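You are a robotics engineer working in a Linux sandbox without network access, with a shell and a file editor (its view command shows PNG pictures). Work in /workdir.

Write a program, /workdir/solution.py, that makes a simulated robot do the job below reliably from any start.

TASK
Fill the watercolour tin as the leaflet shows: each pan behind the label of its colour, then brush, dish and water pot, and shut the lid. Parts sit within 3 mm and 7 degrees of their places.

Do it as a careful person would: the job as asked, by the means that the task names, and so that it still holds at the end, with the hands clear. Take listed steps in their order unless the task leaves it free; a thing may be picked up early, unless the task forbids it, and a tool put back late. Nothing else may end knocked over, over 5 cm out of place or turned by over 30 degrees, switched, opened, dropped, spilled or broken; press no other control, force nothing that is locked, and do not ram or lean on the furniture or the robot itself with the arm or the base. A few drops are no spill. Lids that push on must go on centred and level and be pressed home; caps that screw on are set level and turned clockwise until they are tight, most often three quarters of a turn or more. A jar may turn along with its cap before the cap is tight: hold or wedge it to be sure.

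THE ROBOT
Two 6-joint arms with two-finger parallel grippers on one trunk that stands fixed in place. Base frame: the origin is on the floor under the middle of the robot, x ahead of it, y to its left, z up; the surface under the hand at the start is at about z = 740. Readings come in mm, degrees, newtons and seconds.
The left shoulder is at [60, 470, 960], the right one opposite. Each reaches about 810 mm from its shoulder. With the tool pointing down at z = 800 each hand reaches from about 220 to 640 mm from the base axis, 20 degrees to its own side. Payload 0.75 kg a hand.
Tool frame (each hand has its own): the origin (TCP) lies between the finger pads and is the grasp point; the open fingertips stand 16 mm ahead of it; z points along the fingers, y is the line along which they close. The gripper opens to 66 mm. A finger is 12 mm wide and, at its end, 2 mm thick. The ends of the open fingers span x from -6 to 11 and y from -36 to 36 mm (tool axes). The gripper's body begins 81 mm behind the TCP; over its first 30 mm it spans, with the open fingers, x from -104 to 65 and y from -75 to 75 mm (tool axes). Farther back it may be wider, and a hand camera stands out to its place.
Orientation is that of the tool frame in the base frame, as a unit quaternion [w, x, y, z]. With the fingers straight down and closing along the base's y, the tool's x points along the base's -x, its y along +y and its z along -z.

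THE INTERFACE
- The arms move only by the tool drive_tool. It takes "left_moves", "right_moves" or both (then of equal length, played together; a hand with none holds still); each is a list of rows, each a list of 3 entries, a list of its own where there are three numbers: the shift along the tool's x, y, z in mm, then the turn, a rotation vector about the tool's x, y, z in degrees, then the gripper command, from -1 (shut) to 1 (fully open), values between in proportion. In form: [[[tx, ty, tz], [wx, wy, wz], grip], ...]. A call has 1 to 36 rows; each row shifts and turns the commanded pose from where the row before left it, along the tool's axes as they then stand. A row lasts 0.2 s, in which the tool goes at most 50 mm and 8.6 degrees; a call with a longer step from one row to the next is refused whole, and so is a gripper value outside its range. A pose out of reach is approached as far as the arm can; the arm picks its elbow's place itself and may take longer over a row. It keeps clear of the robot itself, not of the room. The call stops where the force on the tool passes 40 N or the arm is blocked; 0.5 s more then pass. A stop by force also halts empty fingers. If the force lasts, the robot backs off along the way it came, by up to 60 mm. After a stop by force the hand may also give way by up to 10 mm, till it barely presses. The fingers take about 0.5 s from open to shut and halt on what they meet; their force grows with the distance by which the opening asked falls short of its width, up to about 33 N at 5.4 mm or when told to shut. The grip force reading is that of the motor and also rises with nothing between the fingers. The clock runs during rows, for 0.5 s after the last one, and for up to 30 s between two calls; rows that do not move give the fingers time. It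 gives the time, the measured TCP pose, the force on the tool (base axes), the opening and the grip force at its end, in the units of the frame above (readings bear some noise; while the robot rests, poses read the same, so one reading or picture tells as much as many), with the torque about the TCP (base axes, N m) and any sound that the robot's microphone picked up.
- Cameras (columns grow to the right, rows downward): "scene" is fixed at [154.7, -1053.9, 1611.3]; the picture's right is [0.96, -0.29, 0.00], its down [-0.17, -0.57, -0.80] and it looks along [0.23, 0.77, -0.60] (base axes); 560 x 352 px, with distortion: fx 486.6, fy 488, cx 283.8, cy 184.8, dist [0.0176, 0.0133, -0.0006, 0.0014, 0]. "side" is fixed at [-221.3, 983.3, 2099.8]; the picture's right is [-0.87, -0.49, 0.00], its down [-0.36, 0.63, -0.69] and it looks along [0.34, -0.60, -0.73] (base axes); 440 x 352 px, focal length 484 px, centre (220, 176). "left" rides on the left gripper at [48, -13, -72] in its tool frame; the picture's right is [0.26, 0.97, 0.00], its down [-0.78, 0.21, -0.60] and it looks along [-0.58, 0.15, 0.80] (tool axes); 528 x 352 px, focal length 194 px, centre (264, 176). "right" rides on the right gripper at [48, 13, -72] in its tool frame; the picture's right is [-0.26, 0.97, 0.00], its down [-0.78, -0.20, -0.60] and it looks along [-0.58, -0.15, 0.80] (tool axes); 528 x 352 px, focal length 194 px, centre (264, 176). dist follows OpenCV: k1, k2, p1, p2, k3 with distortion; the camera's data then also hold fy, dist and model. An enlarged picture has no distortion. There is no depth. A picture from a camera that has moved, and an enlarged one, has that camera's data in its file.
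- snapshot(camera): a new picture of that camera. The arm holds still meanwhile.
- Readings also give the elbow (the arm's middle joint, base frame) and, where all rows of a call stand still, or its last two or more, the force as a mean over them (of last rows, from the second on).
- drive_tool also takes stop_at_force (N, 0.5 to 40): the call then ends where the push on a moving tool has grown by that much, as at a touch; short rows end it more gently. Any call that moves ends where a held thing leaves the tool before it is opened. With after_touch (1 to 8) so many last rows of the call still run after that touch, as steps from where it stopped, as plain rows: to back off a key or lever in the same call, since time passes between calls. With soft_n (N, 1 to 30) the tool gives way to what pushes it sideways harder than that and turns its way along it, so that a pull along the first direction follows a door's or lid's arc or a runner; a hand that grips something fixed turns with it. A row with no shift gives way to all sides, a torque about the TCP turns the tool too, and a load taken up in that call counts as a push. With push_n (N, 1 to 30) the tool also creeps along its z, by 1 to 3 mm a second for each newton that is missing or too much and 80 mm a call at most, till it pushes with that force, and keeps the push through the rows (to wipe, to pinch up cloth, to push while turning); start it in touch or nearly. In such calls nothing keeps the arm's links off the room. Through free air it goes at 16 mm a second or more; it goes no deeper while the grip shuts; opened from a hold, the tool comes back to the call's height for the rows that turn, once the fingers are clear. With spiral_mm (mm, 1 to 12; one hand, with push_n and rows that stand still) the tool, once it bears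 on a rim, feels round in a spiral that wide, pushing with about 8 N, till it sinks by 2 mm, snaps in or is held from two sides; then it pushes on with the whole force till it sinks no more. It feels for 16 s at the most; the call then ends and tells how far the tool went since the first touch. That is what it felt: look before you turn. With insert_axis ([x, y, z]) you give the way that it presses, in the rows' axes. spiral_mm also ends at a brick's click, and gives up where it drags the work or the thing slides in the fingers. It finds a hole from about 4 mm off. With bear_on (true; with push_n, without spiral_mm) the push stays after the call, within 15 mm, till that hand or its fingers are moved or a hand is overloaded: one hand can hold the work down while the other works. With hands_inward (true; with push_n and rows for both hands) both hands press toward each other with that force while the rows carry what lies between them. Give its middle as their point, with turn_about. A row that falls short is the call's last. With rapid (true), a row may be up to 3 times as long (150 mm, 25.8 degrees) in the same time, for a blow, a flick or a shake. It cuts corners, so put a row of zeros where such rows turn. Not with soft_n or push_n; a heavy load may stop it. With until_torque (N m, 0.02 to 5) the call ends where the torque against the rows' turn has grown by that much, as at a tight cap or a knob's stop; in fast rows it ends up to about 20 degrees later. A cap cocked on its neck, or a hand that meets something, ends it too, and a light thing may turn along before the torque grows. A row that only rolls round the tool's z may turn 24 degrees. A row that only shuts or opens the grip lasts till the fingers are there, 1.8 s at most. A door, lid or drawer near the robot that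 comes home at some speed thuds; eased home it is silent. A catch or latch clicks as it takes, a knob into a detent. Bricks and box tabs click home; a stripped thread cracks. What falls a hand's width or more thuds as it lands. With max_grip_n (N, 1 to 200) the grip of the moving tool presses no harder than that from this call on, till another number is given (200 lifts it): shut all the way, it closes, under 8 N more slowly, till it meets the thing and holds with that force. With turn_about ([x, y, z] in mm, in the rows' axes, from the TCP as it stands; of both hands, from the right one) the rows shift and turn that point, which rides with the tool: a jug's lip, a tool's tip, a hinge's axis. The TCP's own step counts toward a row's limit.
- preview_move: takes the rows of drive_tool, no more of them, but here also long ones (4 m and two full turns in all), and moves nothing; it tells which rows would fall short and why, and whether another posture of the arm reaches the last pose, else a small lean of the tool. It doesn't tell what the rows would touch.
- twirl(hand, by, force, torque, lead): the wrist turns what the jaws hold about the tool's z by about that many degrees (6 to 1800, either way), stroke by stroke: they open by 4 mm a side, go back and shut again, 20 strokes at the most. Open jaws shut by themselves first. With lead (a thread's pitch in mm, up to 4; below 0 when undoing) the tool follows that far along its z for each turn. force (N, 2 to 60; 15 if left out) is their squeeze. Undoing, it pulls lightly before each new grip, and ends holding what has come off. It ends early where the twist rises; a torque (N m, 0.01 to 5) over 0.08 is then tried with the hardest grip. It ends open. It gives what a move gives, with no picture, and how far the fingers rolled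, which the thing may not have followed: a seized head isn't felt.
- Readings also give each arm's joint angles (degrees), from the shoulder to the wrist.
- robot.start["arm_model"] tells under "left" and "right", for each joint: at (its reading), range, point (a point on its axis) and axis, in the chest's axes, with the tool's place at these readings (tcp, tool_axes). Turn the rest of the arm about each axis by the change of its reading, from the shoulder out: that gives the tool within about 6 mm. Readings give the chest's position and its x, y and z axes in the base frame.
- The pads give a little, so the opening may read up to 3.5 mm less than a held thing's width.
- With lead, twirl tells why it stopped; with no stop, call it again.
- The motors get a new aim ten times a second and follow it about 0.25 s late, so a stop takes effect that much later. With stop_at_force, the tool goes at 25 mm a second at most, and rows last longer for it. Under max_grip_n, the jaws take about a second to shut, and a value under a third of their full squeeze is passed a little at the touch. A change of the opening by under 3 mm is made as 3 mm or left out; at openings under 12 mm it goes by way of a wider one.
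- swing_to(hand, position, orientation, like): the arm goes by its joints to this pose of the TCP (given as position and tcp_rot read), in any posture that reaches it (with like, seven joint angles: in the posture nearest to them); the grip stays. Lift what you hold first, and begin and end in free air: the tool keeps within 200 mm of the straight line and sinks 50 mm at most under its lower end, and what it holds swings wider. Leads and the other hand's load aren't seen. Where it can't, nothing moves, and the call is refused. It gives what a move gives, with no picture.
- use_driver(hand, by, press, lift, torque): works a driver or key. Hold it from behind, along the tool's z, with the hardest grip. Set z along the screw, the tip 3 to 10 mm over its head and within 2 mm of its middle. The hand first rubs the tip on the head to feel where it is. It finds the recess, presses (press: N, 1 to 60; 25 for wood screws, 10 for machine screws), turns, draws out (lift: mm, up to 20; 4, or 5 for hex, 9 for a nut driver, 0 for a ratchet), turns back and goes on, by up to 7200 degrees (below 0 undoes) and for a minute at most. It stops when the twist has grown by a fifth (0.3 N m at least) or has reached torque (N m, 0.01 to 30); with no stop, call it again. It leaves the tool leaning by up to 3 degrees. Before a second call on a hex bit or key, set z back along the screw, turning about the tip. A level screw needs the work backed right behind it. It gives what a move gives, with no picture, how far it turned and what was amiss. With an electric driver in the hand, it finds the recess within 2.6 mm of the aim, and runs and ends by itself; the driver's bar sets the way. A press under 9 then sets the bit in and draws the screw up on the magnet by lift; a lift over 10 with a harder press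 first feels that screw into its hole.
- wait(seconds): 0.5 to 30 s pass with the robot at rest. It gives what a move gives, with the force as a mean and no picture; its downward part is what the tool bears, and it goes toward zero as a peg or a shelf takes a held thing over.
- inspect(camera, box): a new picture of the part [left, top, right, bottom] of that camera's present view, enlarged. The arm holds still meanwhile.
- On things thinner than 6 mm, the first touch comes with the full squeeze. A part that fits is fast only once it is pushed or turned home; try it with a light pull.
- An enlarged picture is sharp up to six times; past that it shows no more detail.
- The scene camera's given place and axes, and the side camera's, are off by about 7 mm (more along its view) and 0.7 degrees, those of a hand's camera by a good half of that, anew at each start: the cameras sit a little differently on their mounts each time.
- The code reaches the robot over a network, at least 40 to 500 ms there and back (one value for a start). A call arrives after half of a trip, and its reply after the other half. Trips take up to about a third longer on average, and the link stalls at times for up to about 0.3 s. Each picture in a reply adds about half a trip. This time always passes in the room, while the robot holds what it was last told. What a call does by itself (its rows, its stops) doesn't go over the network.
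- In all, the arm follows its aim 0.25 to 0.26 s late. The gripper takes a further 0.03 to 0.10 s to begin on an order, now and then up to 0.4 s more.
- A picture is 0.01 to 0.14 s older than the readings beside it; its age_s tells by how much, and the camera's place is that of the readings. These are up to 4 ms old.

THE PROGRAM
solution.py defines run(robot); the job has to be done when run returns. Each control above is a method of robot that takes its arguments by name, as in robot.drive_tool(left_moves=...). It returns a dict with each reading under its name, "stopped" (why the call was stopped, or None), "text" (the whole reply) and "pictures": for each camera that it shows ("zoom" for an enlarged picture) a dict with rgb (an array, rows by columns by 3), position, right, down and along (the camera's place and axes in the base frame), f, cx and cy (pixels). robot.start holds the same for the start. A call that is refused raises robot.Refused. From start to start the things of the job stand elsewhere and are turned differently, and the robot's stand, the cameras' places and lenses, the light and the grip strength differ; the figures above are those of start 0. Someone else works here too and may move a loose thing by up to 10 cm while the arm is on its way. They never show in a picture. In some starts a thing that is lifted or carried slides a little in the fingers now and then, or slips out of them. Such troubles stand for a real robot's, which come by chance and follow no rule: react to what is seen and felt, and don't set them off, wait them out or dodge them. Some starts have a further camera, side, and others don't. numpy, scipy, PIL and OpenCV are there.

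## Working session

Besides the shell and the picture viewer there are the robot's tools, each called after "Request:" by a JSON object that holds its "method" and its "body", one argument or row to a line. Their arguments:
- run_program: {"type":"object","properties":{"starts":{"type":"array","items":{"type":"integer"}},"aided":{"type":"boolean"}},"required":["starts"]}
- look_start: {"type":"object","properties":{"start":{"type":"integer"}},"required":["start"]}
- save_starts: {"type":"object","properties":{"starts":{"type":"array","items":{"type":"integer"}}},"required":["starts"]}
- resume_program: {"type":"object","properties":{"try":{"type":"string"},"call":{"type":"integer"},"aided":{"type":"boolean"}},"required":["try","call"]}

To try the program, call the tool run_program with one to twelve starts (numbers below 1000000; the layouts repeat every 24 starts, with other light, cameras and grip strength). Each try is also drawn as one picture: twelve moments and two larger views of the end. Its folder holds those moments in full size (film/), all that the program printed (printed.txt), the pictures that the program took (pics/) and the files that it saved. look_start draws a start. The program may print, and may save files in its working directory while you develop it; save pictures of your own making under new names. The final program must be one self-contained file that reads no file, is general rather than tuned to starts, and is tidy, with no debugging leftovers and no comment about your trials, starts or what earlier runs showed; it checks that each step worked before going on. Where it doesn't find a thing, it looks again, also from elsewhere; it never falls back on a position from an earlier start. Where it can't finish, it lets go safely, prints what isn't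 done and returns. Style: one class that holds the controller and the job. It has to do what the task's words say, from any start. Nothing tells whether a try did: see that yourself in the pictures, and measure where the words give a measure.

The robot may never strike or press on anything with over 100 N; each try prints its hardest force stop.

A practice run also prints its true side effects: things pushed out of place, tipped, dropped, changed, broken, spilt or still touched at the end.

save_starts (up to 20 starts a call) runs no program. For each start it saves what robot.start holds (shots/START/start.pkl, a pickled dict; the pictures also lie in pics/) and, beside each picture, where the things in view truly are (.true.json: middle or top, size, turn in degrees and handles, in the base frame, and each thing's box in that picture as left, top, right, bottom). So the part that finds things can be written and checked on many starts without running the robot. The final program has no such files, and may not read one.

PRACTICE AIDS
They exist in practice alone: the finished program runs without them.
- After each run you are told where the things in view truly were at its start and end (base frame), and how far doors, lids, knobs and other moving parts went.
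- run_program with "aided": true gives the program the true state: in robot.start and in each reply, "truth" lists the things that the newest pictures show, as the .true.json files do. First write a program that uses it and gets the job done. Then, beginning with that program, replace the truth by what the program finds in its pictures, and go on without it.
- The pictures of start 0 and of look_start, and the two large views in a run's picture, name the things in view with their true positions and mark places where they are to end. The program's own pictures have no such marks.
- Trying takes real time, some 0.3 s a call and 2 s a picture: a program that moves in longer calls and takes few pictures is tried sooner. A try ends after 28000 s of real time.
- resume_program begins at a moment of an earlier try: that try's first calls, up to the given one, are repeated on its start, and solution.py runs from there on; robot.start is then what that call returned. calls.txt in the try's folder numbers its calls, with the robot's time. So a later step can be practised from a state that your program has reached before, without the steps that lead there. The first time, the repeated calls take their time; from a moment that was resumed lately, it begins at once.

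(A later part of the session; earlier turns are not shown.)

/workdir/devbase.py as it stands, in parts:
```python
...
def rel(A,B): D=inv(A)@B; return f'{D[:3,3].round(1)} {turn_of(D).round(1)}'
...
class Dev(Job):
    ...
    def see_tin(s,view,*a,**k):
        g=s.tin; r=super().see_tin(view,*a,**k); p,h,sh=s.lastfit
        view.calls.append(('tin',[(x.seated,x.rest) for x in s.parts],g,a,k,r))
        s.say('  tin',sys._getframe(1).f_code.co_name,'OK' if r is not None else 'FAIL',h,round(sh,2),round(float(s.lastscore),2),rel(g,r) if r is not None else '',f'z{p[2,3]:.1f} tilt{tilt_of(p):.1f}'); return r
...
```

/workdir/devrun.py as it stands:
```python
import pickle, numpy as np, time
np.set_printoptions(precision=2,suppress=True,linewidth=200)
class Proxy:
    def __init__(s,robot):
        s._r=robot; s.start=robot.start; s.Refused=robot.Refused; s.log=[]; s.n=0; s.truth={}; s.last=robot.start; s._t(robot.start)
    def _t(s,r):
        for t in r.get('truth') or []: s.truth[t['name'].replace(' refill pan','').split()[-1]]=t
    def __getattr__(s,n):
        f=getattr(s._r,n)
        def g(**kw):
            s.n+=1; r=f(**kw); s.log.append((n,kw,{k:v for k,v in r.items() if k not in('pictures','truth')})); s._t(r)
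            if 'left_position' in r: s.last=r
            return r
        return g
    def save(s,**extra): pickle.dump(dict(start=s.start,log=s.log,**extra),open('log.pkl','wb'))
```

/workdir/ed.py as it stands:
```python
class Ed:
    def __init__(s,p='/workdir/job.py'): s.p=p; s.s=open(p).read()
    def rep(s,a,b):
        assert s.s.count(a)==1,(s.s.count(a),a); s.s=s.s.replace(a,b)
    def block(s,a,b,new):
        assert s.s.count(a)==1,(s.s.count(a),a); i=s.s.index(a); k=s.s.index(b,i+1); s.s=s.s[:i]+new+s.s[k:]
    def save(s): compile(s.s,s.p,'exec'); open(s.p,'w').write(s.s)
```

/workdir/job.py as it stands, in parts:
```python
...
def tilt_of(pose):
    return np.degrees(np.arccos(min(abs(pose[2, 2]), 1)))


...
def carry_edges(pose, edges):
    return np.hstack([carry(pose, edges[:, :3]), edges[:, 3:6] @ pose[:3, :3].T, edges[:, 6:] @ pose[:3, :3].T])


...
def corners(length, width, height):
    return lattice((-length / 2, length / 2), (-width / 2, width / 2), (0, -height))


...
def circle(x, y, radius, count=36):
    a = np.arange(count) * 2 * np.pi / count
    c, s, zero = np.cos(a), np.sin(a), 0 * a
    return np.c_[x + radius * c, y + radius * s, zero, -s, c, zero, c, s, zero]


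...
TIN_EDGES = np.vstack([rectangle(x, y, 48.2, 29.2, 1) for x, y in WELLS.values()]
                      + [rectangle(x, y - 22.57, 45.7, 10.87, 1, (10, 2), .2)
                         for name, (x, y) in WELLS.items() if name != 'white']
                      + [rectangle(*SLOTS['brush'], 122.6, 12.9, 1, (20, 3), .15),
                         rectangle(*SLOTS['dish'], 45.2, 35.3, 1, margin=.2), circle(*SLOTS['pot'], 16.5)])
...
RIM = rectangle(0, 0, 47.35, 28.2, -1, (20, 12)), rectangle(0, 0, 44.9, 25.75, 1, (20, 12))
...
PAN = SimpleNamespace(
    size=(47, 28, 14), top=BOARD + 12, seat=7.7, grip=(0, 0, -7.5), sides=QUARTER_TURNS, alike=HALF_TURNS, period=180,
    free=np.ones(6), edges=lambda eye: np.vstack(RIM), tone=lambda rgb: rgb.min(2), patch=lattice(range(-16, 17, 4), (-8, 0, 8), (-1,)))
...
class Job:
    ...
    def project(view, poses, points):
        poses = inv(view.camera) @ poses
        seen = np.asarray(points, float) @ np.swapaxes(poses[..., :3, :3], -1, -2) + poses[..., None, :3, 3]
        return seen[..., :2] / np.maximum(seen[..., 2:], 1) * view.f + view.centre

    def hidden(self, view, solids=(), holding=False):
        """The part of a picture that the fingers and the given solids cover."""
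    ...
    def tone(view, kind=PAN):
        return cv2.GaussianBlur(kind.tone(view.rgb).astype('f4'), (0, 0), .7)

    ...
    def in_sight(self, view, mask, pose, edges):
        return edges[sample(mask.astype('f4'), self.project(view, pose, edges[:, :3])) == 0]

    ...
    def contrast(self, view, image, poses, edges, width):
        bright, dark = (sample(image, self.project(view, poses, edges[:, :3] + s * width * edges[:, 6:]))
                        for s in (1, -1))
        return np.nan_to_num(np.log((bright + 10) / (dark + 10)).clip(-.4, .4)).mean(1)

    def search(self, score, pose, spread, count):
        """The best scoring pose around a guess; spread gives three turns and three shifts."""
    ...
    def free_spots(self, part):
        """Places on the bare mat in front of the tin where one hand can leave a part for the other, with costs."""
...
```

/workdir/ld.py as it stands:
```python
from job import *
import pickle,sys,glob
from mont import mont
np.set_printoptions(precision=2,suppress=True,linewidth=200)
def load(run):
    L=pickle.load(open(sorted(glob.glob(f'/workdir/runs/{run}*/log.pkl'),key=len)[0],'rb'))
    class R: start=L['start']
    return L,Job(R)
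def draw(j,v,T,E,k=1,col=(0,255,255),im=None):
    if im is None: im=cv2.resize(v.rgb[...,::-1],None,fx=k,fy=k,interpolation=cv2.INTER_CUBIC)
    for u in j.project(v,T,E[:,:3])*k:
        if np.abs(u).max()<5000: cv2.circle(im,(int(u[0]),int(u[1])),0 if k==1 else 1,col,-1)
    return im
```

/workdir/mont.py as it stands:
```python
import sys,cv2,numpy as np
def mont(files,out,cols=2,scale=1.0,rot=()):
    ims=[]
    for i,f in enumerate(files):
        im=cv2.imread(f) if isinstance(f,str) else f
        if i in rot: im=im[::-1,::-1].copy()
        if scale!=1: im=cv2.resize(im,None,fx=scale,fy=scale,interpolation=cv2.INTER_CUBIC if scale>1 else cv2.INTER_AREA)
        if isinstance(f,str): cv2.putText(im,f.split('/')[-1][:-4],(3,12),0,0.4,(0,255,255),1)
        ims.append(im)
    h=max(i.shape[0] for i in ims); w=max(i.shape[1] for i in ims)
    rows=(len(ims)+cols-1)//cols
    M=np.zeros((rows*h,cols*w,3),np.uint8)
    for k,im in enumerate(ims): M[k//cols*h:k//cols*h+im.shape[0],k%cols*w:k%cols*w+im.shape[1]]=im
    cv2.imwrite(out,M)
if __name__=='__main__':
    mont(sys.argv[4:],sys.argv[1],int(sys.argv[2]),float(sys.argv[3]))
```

Request:
{"method": "run_program", "body": {
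  "starts": [9,3],
  "aided": true
}}

```text
start 9: the program ran to its end; ended at 13 s after 8 calls; force stops 0; side effects: none; picture: runs/025_start9/film.png
truly, at the start (base frame, mm): watercolour tin middle [416.0, -57.0, 747.0], turned -94.0 degrees; teal refill pan middle [371.0, 243.0, 756.0], turned -80.0 degrees; red refill pan middle [387.0, 160.0, 756.0], turned -80.0 degrees; white refill pan middle [432.0, 254.0, 756.0], turned -80.0 degrees; yellow refill pan middle [443.0, 187.0, 756.0], turned 122.0 degrees; brown refill pan middle [493.0, 265.0, 756.0], turned -80.0 degrees; pink refill pan middle [509.0, 183.0, 756.0], turned -80.0 degrees; blue refill pan middle [554.0, 276.0, 756.0], turned -80.0 degrees; orange refill pan middle [569.0, 194.0, 756.0], turned -80.0 degrees; green refill pan middle [379.0, -289.0, 756.0], turned -86.0 degrees; purple refill pan middle [385.0, -373.0, 756.0], turned -86.0 degrees; travel brush middle [567.0, -313.0, 760.0], turned 5.0 degrees; small blue dish middle [461.0, -263.0, 756.0], turned -57.0 degrees; little water pot middle [485.0, -367.0, 758.0], turned 144.0 degrees; pan board middle [470.0, 218.0, 744.0], turned -80.0 degrees; watercolour tin lid middle [561.0, -66.0, 802.0], turned to 135.0 degrees (shut 0.0, open 135.0)
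truly, at the end (base frame, mm): watercolour tin middle [416.0, -57.0, 747.0], turned -94.0 degrees; teal refill pan middle [371.0, 243.0, 756.0], turned -80.0 degrees; red refill pan middle [387.0, 160.0, 756.0], turned -80.0 degrees; white refill pan middle [432.0, 254.0, 756.0], turned -80.0 degrees; yellow refill pan middle [443.0, 187.0, 756.0], turned 122.0 degrees; brown refill pan middle [493.0, 265.0, 756.0], turned -80.0 degrees; pink refill pan middle [509.0, 183.0, 756.0], turned -80.0 degrees; blue refill pan middle [554.0, 276.0, 756.0], turned -80.0 degrees; orange refill pan middle [569.0, 194.0, 756.0], turned -80.0 degrees; green refill pan middle [379.0, -289.0, 756.0], turned -86.0 degrees; purple refill pan middle [385.0, -373.0, 756.0], turned -86.0 degrees; travel brush middle [567.0, -313.0, 760.0], turned 5.0 degrees; small blue dish middle [461.0, -263.0, 756.0], turned -57.0 degrees; little water pot middle [485.0, -367.0, 758.0], turned 144.0 degrees; folded yellow t-shirt middle [431.0, 511.0, 792.0], turned -90.0 degrees; folded yellow t-shirt middle [437.0, 505.0, 771.0], turned -89.0 degrees
truly, parts that move: watercolour tin lid turns from 0 (shut) to 135 (open) degrees: 135 at the start, 135 to 135 on the way, 135 at the end
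Traceback (most recent call last):
  File "/workdir/devbase.py", line 50, in main
    try: exp(j,P)
         ~~~^^^^^
  File "solution.py", line 6, in exp
    j.calibrate(arm)
    ~~~~~~~~~~~^^^^^
  File "/workdir/devbase.py", line 38, in calibrate
    def calibrate(s,arm): s.tag='cal'; super().calibrate(arm); s.say('offsets',arm.offset.round(1),arm.white); s.tag='scan'
                                       ~~~~~~~~~~~~~~~~~^^^^^
  File "/workdir/job.py", line 655, in calibrate
    view = self.survey_tin(arm)
  File "/workdir/job.py", line 680, in survey_tin
    tin = self.see_tin(view, 2, 14, 60, 4, self.load(arm)) if view else None
          ~~~~~~~~~~~~^^^^^^^^^^^^^^^^^^^^^^^^^^^^^^^^^^^^
  File "/workdir/devbase.py", line 34, in see_tin
    g=s.tin; r=super().see_tin(view,*a,**k); p,h,sh=s.lastfit
               ~~~~~~~~~~~~~~~^^^^^^^^^^^^^
  File "/workdir/job.py", line 589, in see_tin
    edges = np.vstack([self.in_sight(view, cv2.dilate(self.hidden(view, things).astype('u1'), np.ones((7, 7))),
                       ~~~~~~~~~~~~~^^^^^^^^^^^^^^^^^^^^^^^^^^^^^^^^^^^^^^^^^^^^^^^^^^^^^^^^^^^^^^^^^^^^^^^^^^^
  File "/workdir/job.py", line 481, in in_sight
    return edges[sample(mask.astype('f4'), self.project(view, pose, edges[:, :3])) == 0]
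                 ~~~~~~^^^^^^^^^^^^^^^^^^^^^^^^^^^^^^^^^^^^^^^^^^^^^^^^^^^^^^^^^^^
  File "/workdir/job.py", line 129, in sample
    values = cv2.remap(image, padded, None, cv2.INTER_LINEAR, borderValue=(np.nan,) * 4)
cv2.error: OpenCV(4.12.0) /io/opencv/modules/imgproc/src/imgwarp.cpp:1703: error: (-215:Assertion failed) !_map1.empty() in function 'remap'

not seated: ['blue', 'teal', 'green', 'brown', 'white', 'yellow', 'orange', 'red', 'pink', 'purple', 'brush', 'dish', 'pot'] shut False real 6s cpu 1s

start 3: the program ran to its end; ended at 11 s after 8 calls; force stops 0; side effects: none; picture: runs/025_start3/film.png
truly, at the start (base frame, mm): watercolour tin middle [425.0, -3.0, 747.0], turned -100.0 degrees; teal refill pan middle [393.0, 298.0, 756.0], turned -87.0 degrees; red refill pan middle [398.0, 214.0, 756.0], turned -87.0 degrees; white refill pan middle [446.0, 299.0, 756.0], turned 98.0 degrees; yellow refill pan middle [460.0, 218.0, 756.0], turned -87.0 degrees; brown refill pan middle [517.0, 305.0, 756.0], turned -87.0 degrees; pink refill pan middle [522.0, 221.0, 756.0], turned -87.0 degrees; blue refill pan middle [579.0, 309.0, 756.0], turned -87.0 degrees; orange refill pan middle [580.0, 242.0, 756.0], turned 10.0 degrees; green refill pan middle [373.0, -216.0, 756.0], turned -93.0 degrees; purple refill pan middle [369.0, -300.0, 756.0], turned -93.0 degrees; travel brush middle [557.0, -262.0, 760.0], turned -2.0 degrees; small blue dish middle [471.0, -208.0, 756.0], turned 155.0 degrees; little water pot middle [457.0, -304.0, 758.0], turned -93.0 degrees; pan board middle [488.0, 261.0, 744.0], turned -87.0 degrees; watercolour tin lid middle [569.0, -30.0, 802.0], turned to 135.0 degrees (shut 0.0, open 135.0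)
truly, at the end (base frame, mm): watercolour tin middle [425.0, -3.0, 747.0], turned -100.0 degrees; teal refill pan middle [393.0, 298.0, 756.0], turned -87.0 degrees; red refill pan middle [398.0, 214.0, 756.0], turned -87.0 degrees; white refill pan middle [446.0, 299.0, 756.0], turned 98.0 degrees; yellow refill pan middle [460.0, 218.0, 756.0], turned -87.0 degrees; brown refill pan middle [517.0, 305.0, 756.0], turned -87.0 degrees; pink refill pan middle [522.0, 221.0, 756.0], turned -87.0 degrees; blue refill pan middle [579.0, 309.0, 756.0], turned -87.0 degrees; orange refill pan middle [580.0, 242.0, 756.0], turned 10.0 degrees; green refill pan middle [373.0, -216.0, 756.0], turned -93.0 degrees; purple refill pan middle [369.0, -300.0, 756.0], turned -93.0 degrees; travel brush middle [557.0, -262.0, 760.0], turned -2.0 degrees; small blue dish middle [471.0, -208.0, 756.0], turned 155.0 degrees; little water pot middle [457.0, -304.0, 758.0], turned -93.0 degrees; folded yellow t-shirt middle [431.0, 561.0, 792.0], turned -90.0 degrees; folded yellow t-shirt middle [437.0, 555.0, 771.0], turned -89.0 degrees
truly, parts that move: watercolour tin lid turns from 0 (shut) to 135 (open) degrees: 135 at the start, 135 to 135 on the way, 135 at the end
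Traceback (most recent call last):
  File "/workdir/devbase.py", line 50, in main
    try: exp(j,P)
         ~~~^^^^^
  File "solution.py", line 6, in exp
    j.calibrate(arm)
    ~~~~~~~~~~~^^^^^
  File "/workdir/devbase.py", line 38, in calibrate
    def calibrate(s,arm): s.tag='cal'; super().calibrate(arm); s.say('offsets',arm.offset.round(1),arm.white); s.tag='scan'
                                       ~~~~~~~~~~~~~~~~~^^^^^
  File "/workdir/job.py", line 655, in calibrate
    view = self.survey_tin(arm)
  File "/workdir/job.py", line 680, in survey_tin
    tin = self.see_tin(view, 2, 14, 60, 4, self.load(arm)) if view else None
          ~~~~~~~~~~~~^^^^^^^^^^^^^^^^^^^^^^^^^^^^^^^^^^^^
  File "/workdir/devbase.py", line 34, in see_tin
    g=s.tin; r=super().see_tin(view,*a,**k); p,h,sh=s.lastfit
               ~~~~~~~~~~~~~~~^^^^^^^^^^^^^
  File "/workdir/job.py", line 589, in see_tin
    edges = np.vstack([self.in_sight(view, cv2.dilate(self.hidden(view, things).astype('u1'), np.ones((7, 7))),
                       ~~~~~~~~~~~~~^^^^^^^^^^^^^^^^^^^^^^^^^^^^^^^^^^^^^^^^^^^^^^^^^^^^^^^^^^^^^^^^^^^^^^^^^^^
  File "/workdir/job.py", line 481, in in_sight
    return edges[sample(mask.astype('f4'), self.project(view, pose, edges[:, :3])) == 0]
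                 ~~~~~~^^^^^^^^^^^^^^^^^^^^^^^^^^^^^^^^^^^^^^^^^^^^^^^^^^^^^^^^^^^
  File "/workdir/job.py", line 129, in sample
    values = cv2.remap(image, padded, None, cv2.INTER_LINEAR, borderValue=(np.nan,) * 4)
cv2.error: OpenCV(4.12.0) /io/opencv/modules/imgproc/src/imgwarp.cpp:1703: error: (-215:Assertion failed) !_map1.empty() in function 'remap'

not seated: ['blue', 'teal', 'green', 'brown', 'white', 'yellow', 'orange', 'red', 'pink', 'purple', 'brush', 'dish', 'pot'] shut False real 5s cpu 1s
```

```bash
cd /workdir; python - <<'EOF'
from ed import Ed
e=Ed(); e.rep("np.zeros((-len(flat) % 4096, 2), 'f4')","np.zeros((4096 - len(flat) % 4096, 2), 'f4')"); e.save()
EOF
python - <<'EOF'
from ld import *
from devbase import rel
L,j=load('019'); V=L['views']
fit=j.fit
def f(*a): 
    r=fit(*a); j.last=r; return r
j.fit=f
for i in (2,10,19,20,35,36,97,116,117,120,123,126,129,131):
    v=V[i]; c=[c for c in v.calls if c[0]=='tin'][0]; j.tin=c[2] if abs(c[2][2,3]-750.3)<2 else j.tin
    for p,s in zip(j.parts,c[1]): p.seated=s; p.rest=p.slot
    a=c[3] if i in(2,10) else (.6,c[3][1],c[3][2],1.2,c[3][4])
    r=j.see_tin(v,*a); print(i,j.last[1],round(j.last[2],2),rel(j.tin,r) if r is not None else None, r is not None and (r[2,3].round(1),tilt_of(r).round(1)))
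    if i in (2,10):
        j.tin=r; j.mat=v; print('spots',len(j.free_spots(j.parts[0])))
EOF
```

```text
2 619 0.96 [ 16.7 -42.9   2.6] [-0.6  2.4 -6.3] (np.float64(752.9), np.float64(2.4))
spots 0
10 616 0.95 [-16.5   1.   -3.8] [-1.3  1.4  1.2] (np.float64(746.5), np.float64(1.9))
spots 0
19 178 0.95 [0.4 1.  0.5] [ 0.  -0.1 -0. ] (np.float64(750.8), np.float64(0.1))
20 86 0.81 [-3.6 -0.2 -0.5] [-0.1  0.2 -0. ] (np.float64(750.4), np.float64(0.0))
35 158 0.98 [-0.1 -0.4 -0.2] [ 0.1 -0.1 -0. ] (np.float64(750.2), np.float64(0.2))
36 166 0.98 [-0.  -0.3  0. ] [ 0.1 -0.1 -0.1] (np.float64(750.4), np.float64(0.2))
97 210 0.93 [ 0.2 -0.2 -0.2] [0.2 0.2 0.2] (np.float64(750.4), np.float64(0.1))
116 93 0.73 [-1.6 -0.6 -0.5] [ 0.2 -0.1  0. ] (np.float64(749.9), np.float64(0.0))
117 13 0.39 None False
120 39 0.71 [-2.7 -0.9  0.4] [ 0.6 -0.1 -0.6] (np.float64(750.3), np.float64(0.1))
123 10 0.23 None False
126 12 0.38 None False
129 31 0.78 [-5.  -0.6  0.1] [ 0.6  0.  -0.2] (np.float64(750.5), np.float64(0.1))
131 112 0.88 [-1.4 -1.3  0.1] [-0. -0. -0.] (np.float64(750.1), np.float64(0.1))
```

```bash
cd /workdir; cat > tinan.py <<'EOF'
from ld import *
from devbase import rel
L,j=load(sys.argv[1]); V=L['views']; ims=[]
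fit=j.fit
def f(view,image,guess,start,edges,*a): 
    r=fit(view,image,guess,start,edges,*a); j.last=r+(edges,start); return r
j.fit=f
for i in map(int,sys.argv[2:]):
    v=V[i]; c=[c for c in v.calls if c[0]=='tin'][0]; j.tin=c[2]
    for p,s in zip(j.parts,c[1]): p.seated,p.rest=s if isinstance(s,tuple) else (s,p.slot)
    a=(.6,c[3][1],c[3][2],1.2,c[3][4]) if sys.argv[1]=='019' else c[3]
    r=j.see_tin(v,*a); print(i,j.last[1],round(j.last[2],2),rel(j.tin,r) if r is not None else None, r is not None and (r[2,3].round(1),tilt_of(r).round(1)))
    im=draw(j,v,j.last[4],j.last[3],1.5,(0,0,255))
    for u in j.project(v,j.last[0],j.last[3][:,:3])*1.5: cv2.circle(im,(int(u[0]),int(u[1])),2,(0,255,255),-1)
    ims.append(im)
mont(ims,'pics/m.png',2,1)
EOF
python tinan.py 019 20 117 123 129
```

```text
20 89 0.79 [ 0.  -0.2 -0.3] [-0.1  0.2 -0. ] (np.float64(750.5), np.float64(0.0))
117 12 0.33 None False
123 12 0.27 None False
129 14 0.38 None False
```

View /workdir/pics/m.png

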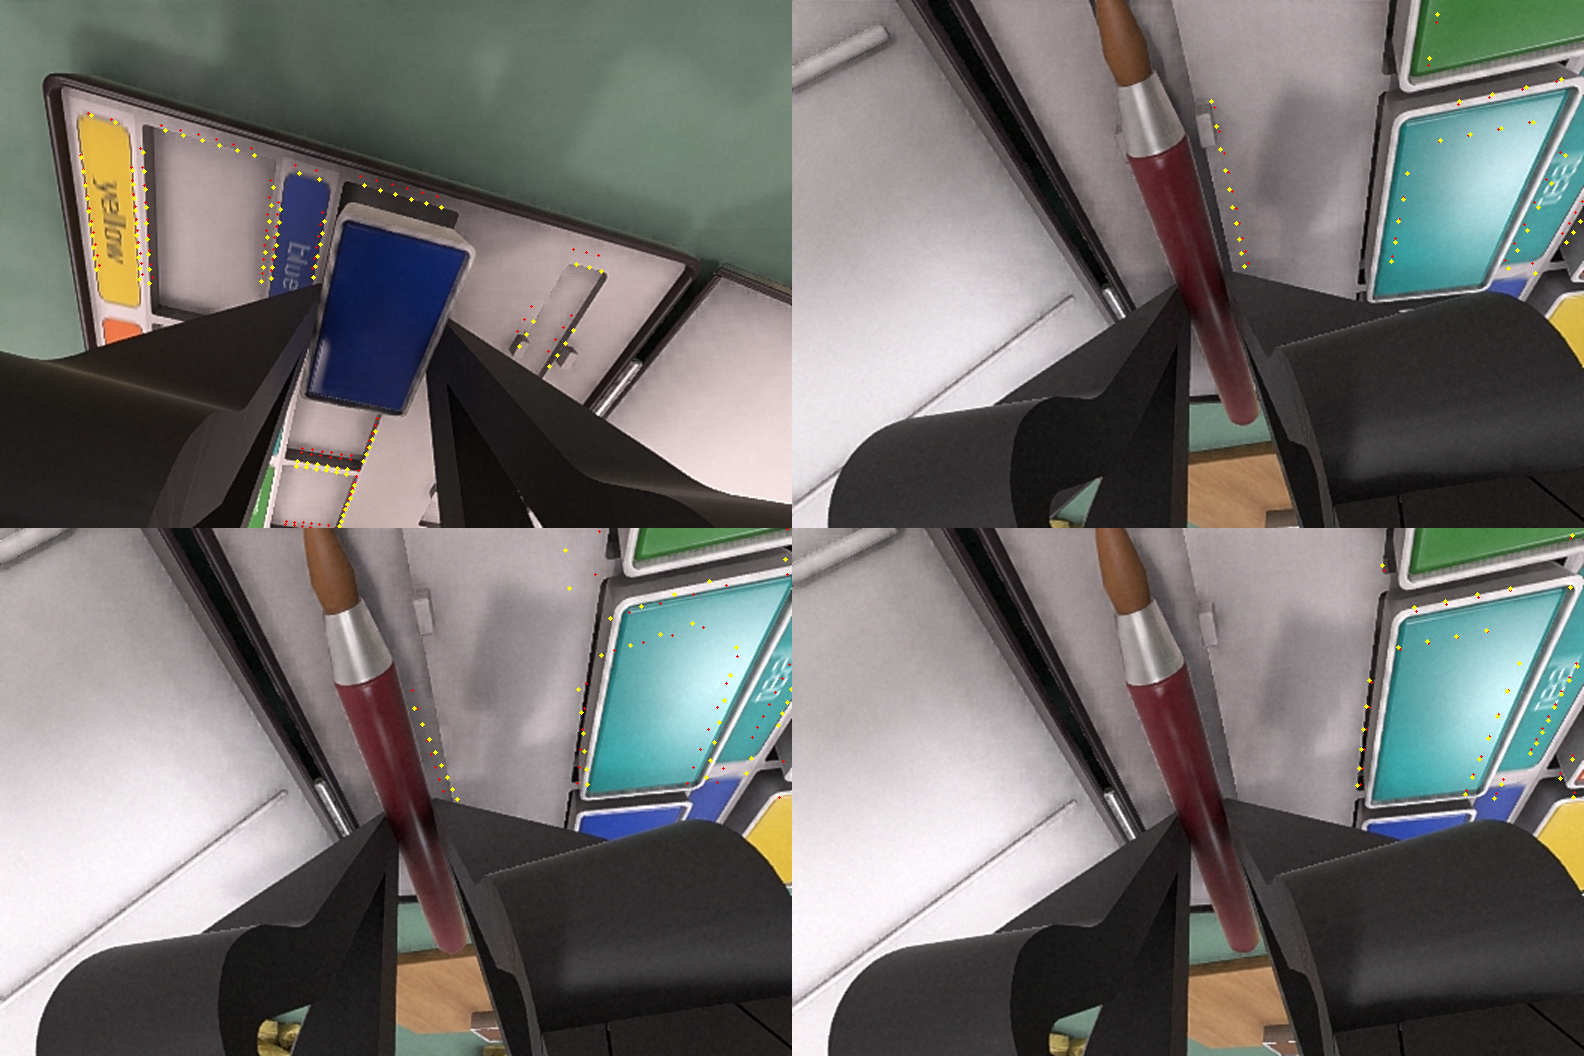

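```bash
cd /workdir; python - <<'EOF'
from ed import Ed
e=Ed()
e.block("        tin = pose @ inv(pivot)\n        covered","    def candidates",'''        covered = [*solids] + [(pose @ inv(pivot) @ part.slot, corners(*part.kind.size[:2], part.kind.seat))
                               for part in seated]
        rims = np.vstack([TIN_EDGES[:0]] + [carry_edges(part.rest, RIM[1][::3]) for part in seated
                                            if part.kind is PAN and part.name != 'white'])
        masks = [cv2.dilate(self.hidden(view, things).astype('u1'), np.ones((7, 7))) for things in (covered, solids)]
        edges = np.vstack([self.in_sight(view, mask, pose, carry_edges(inv(pivot), edges))
                           for mask, edges in zip(masks, (TIN_EDGES, rims))])
        if match < .6 or len(edges) < 30:
            return None
        image = self.tone(view)
        pose, _ = self.search(lambda poses: self.contrast(view, image, poses, edges[::1 + len(edges) // 200], 1), pose,
                              np.array([tilt / 3, tilt / 3, 1.5, 3, 3, height / 2]), 5000)
        pose, hits, share = self.fit(view, image, guess, pose, edges, (5, 3, 2),
                                     np.array([tilt, tilt, 25, 50, 50, height]) / 3)
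        return pose @ inv(pivot) if hits >= 30 and share > .58 else None

''')
e.save()
EOF
python tinan.py 019 2 3 4 10 12 19 20 25 26 27 34 35 36 55 56 61 62 88 89 95 96 97 116 117 119 120 123 126 129 132 135 138 141 144; python tinan.py 019 20 117 123 129
```

```text
2 597 0.92 [ 16.3 -42.7   0.6] [-0.   0.4 -6.5] (np.float64(750.9), np.float64(0.4))
20 71 0.63 [-7.6 -0.1 -0.6] [-0.1  0.3  0.1] (np.float64(750.3), np.float64(0.1))
117 26 0.76 None False
123 32 0.71 [-3.1 -0.5  0.4] [ 0.6 -0.1 -0. ] (np.float64(750.6), np.float64(0.1))
129 21 0.57 None FalseTraceback (most recent call last):
  File "/workdir/tinan.py", line 11, in <module>
    a=(.6,c[3][1],c[3][2],1.2,c[3][4]) if sys.argv[1]=='019' else c[3]
                              ~~~~^^^
IndexError: tuple index out of range
```

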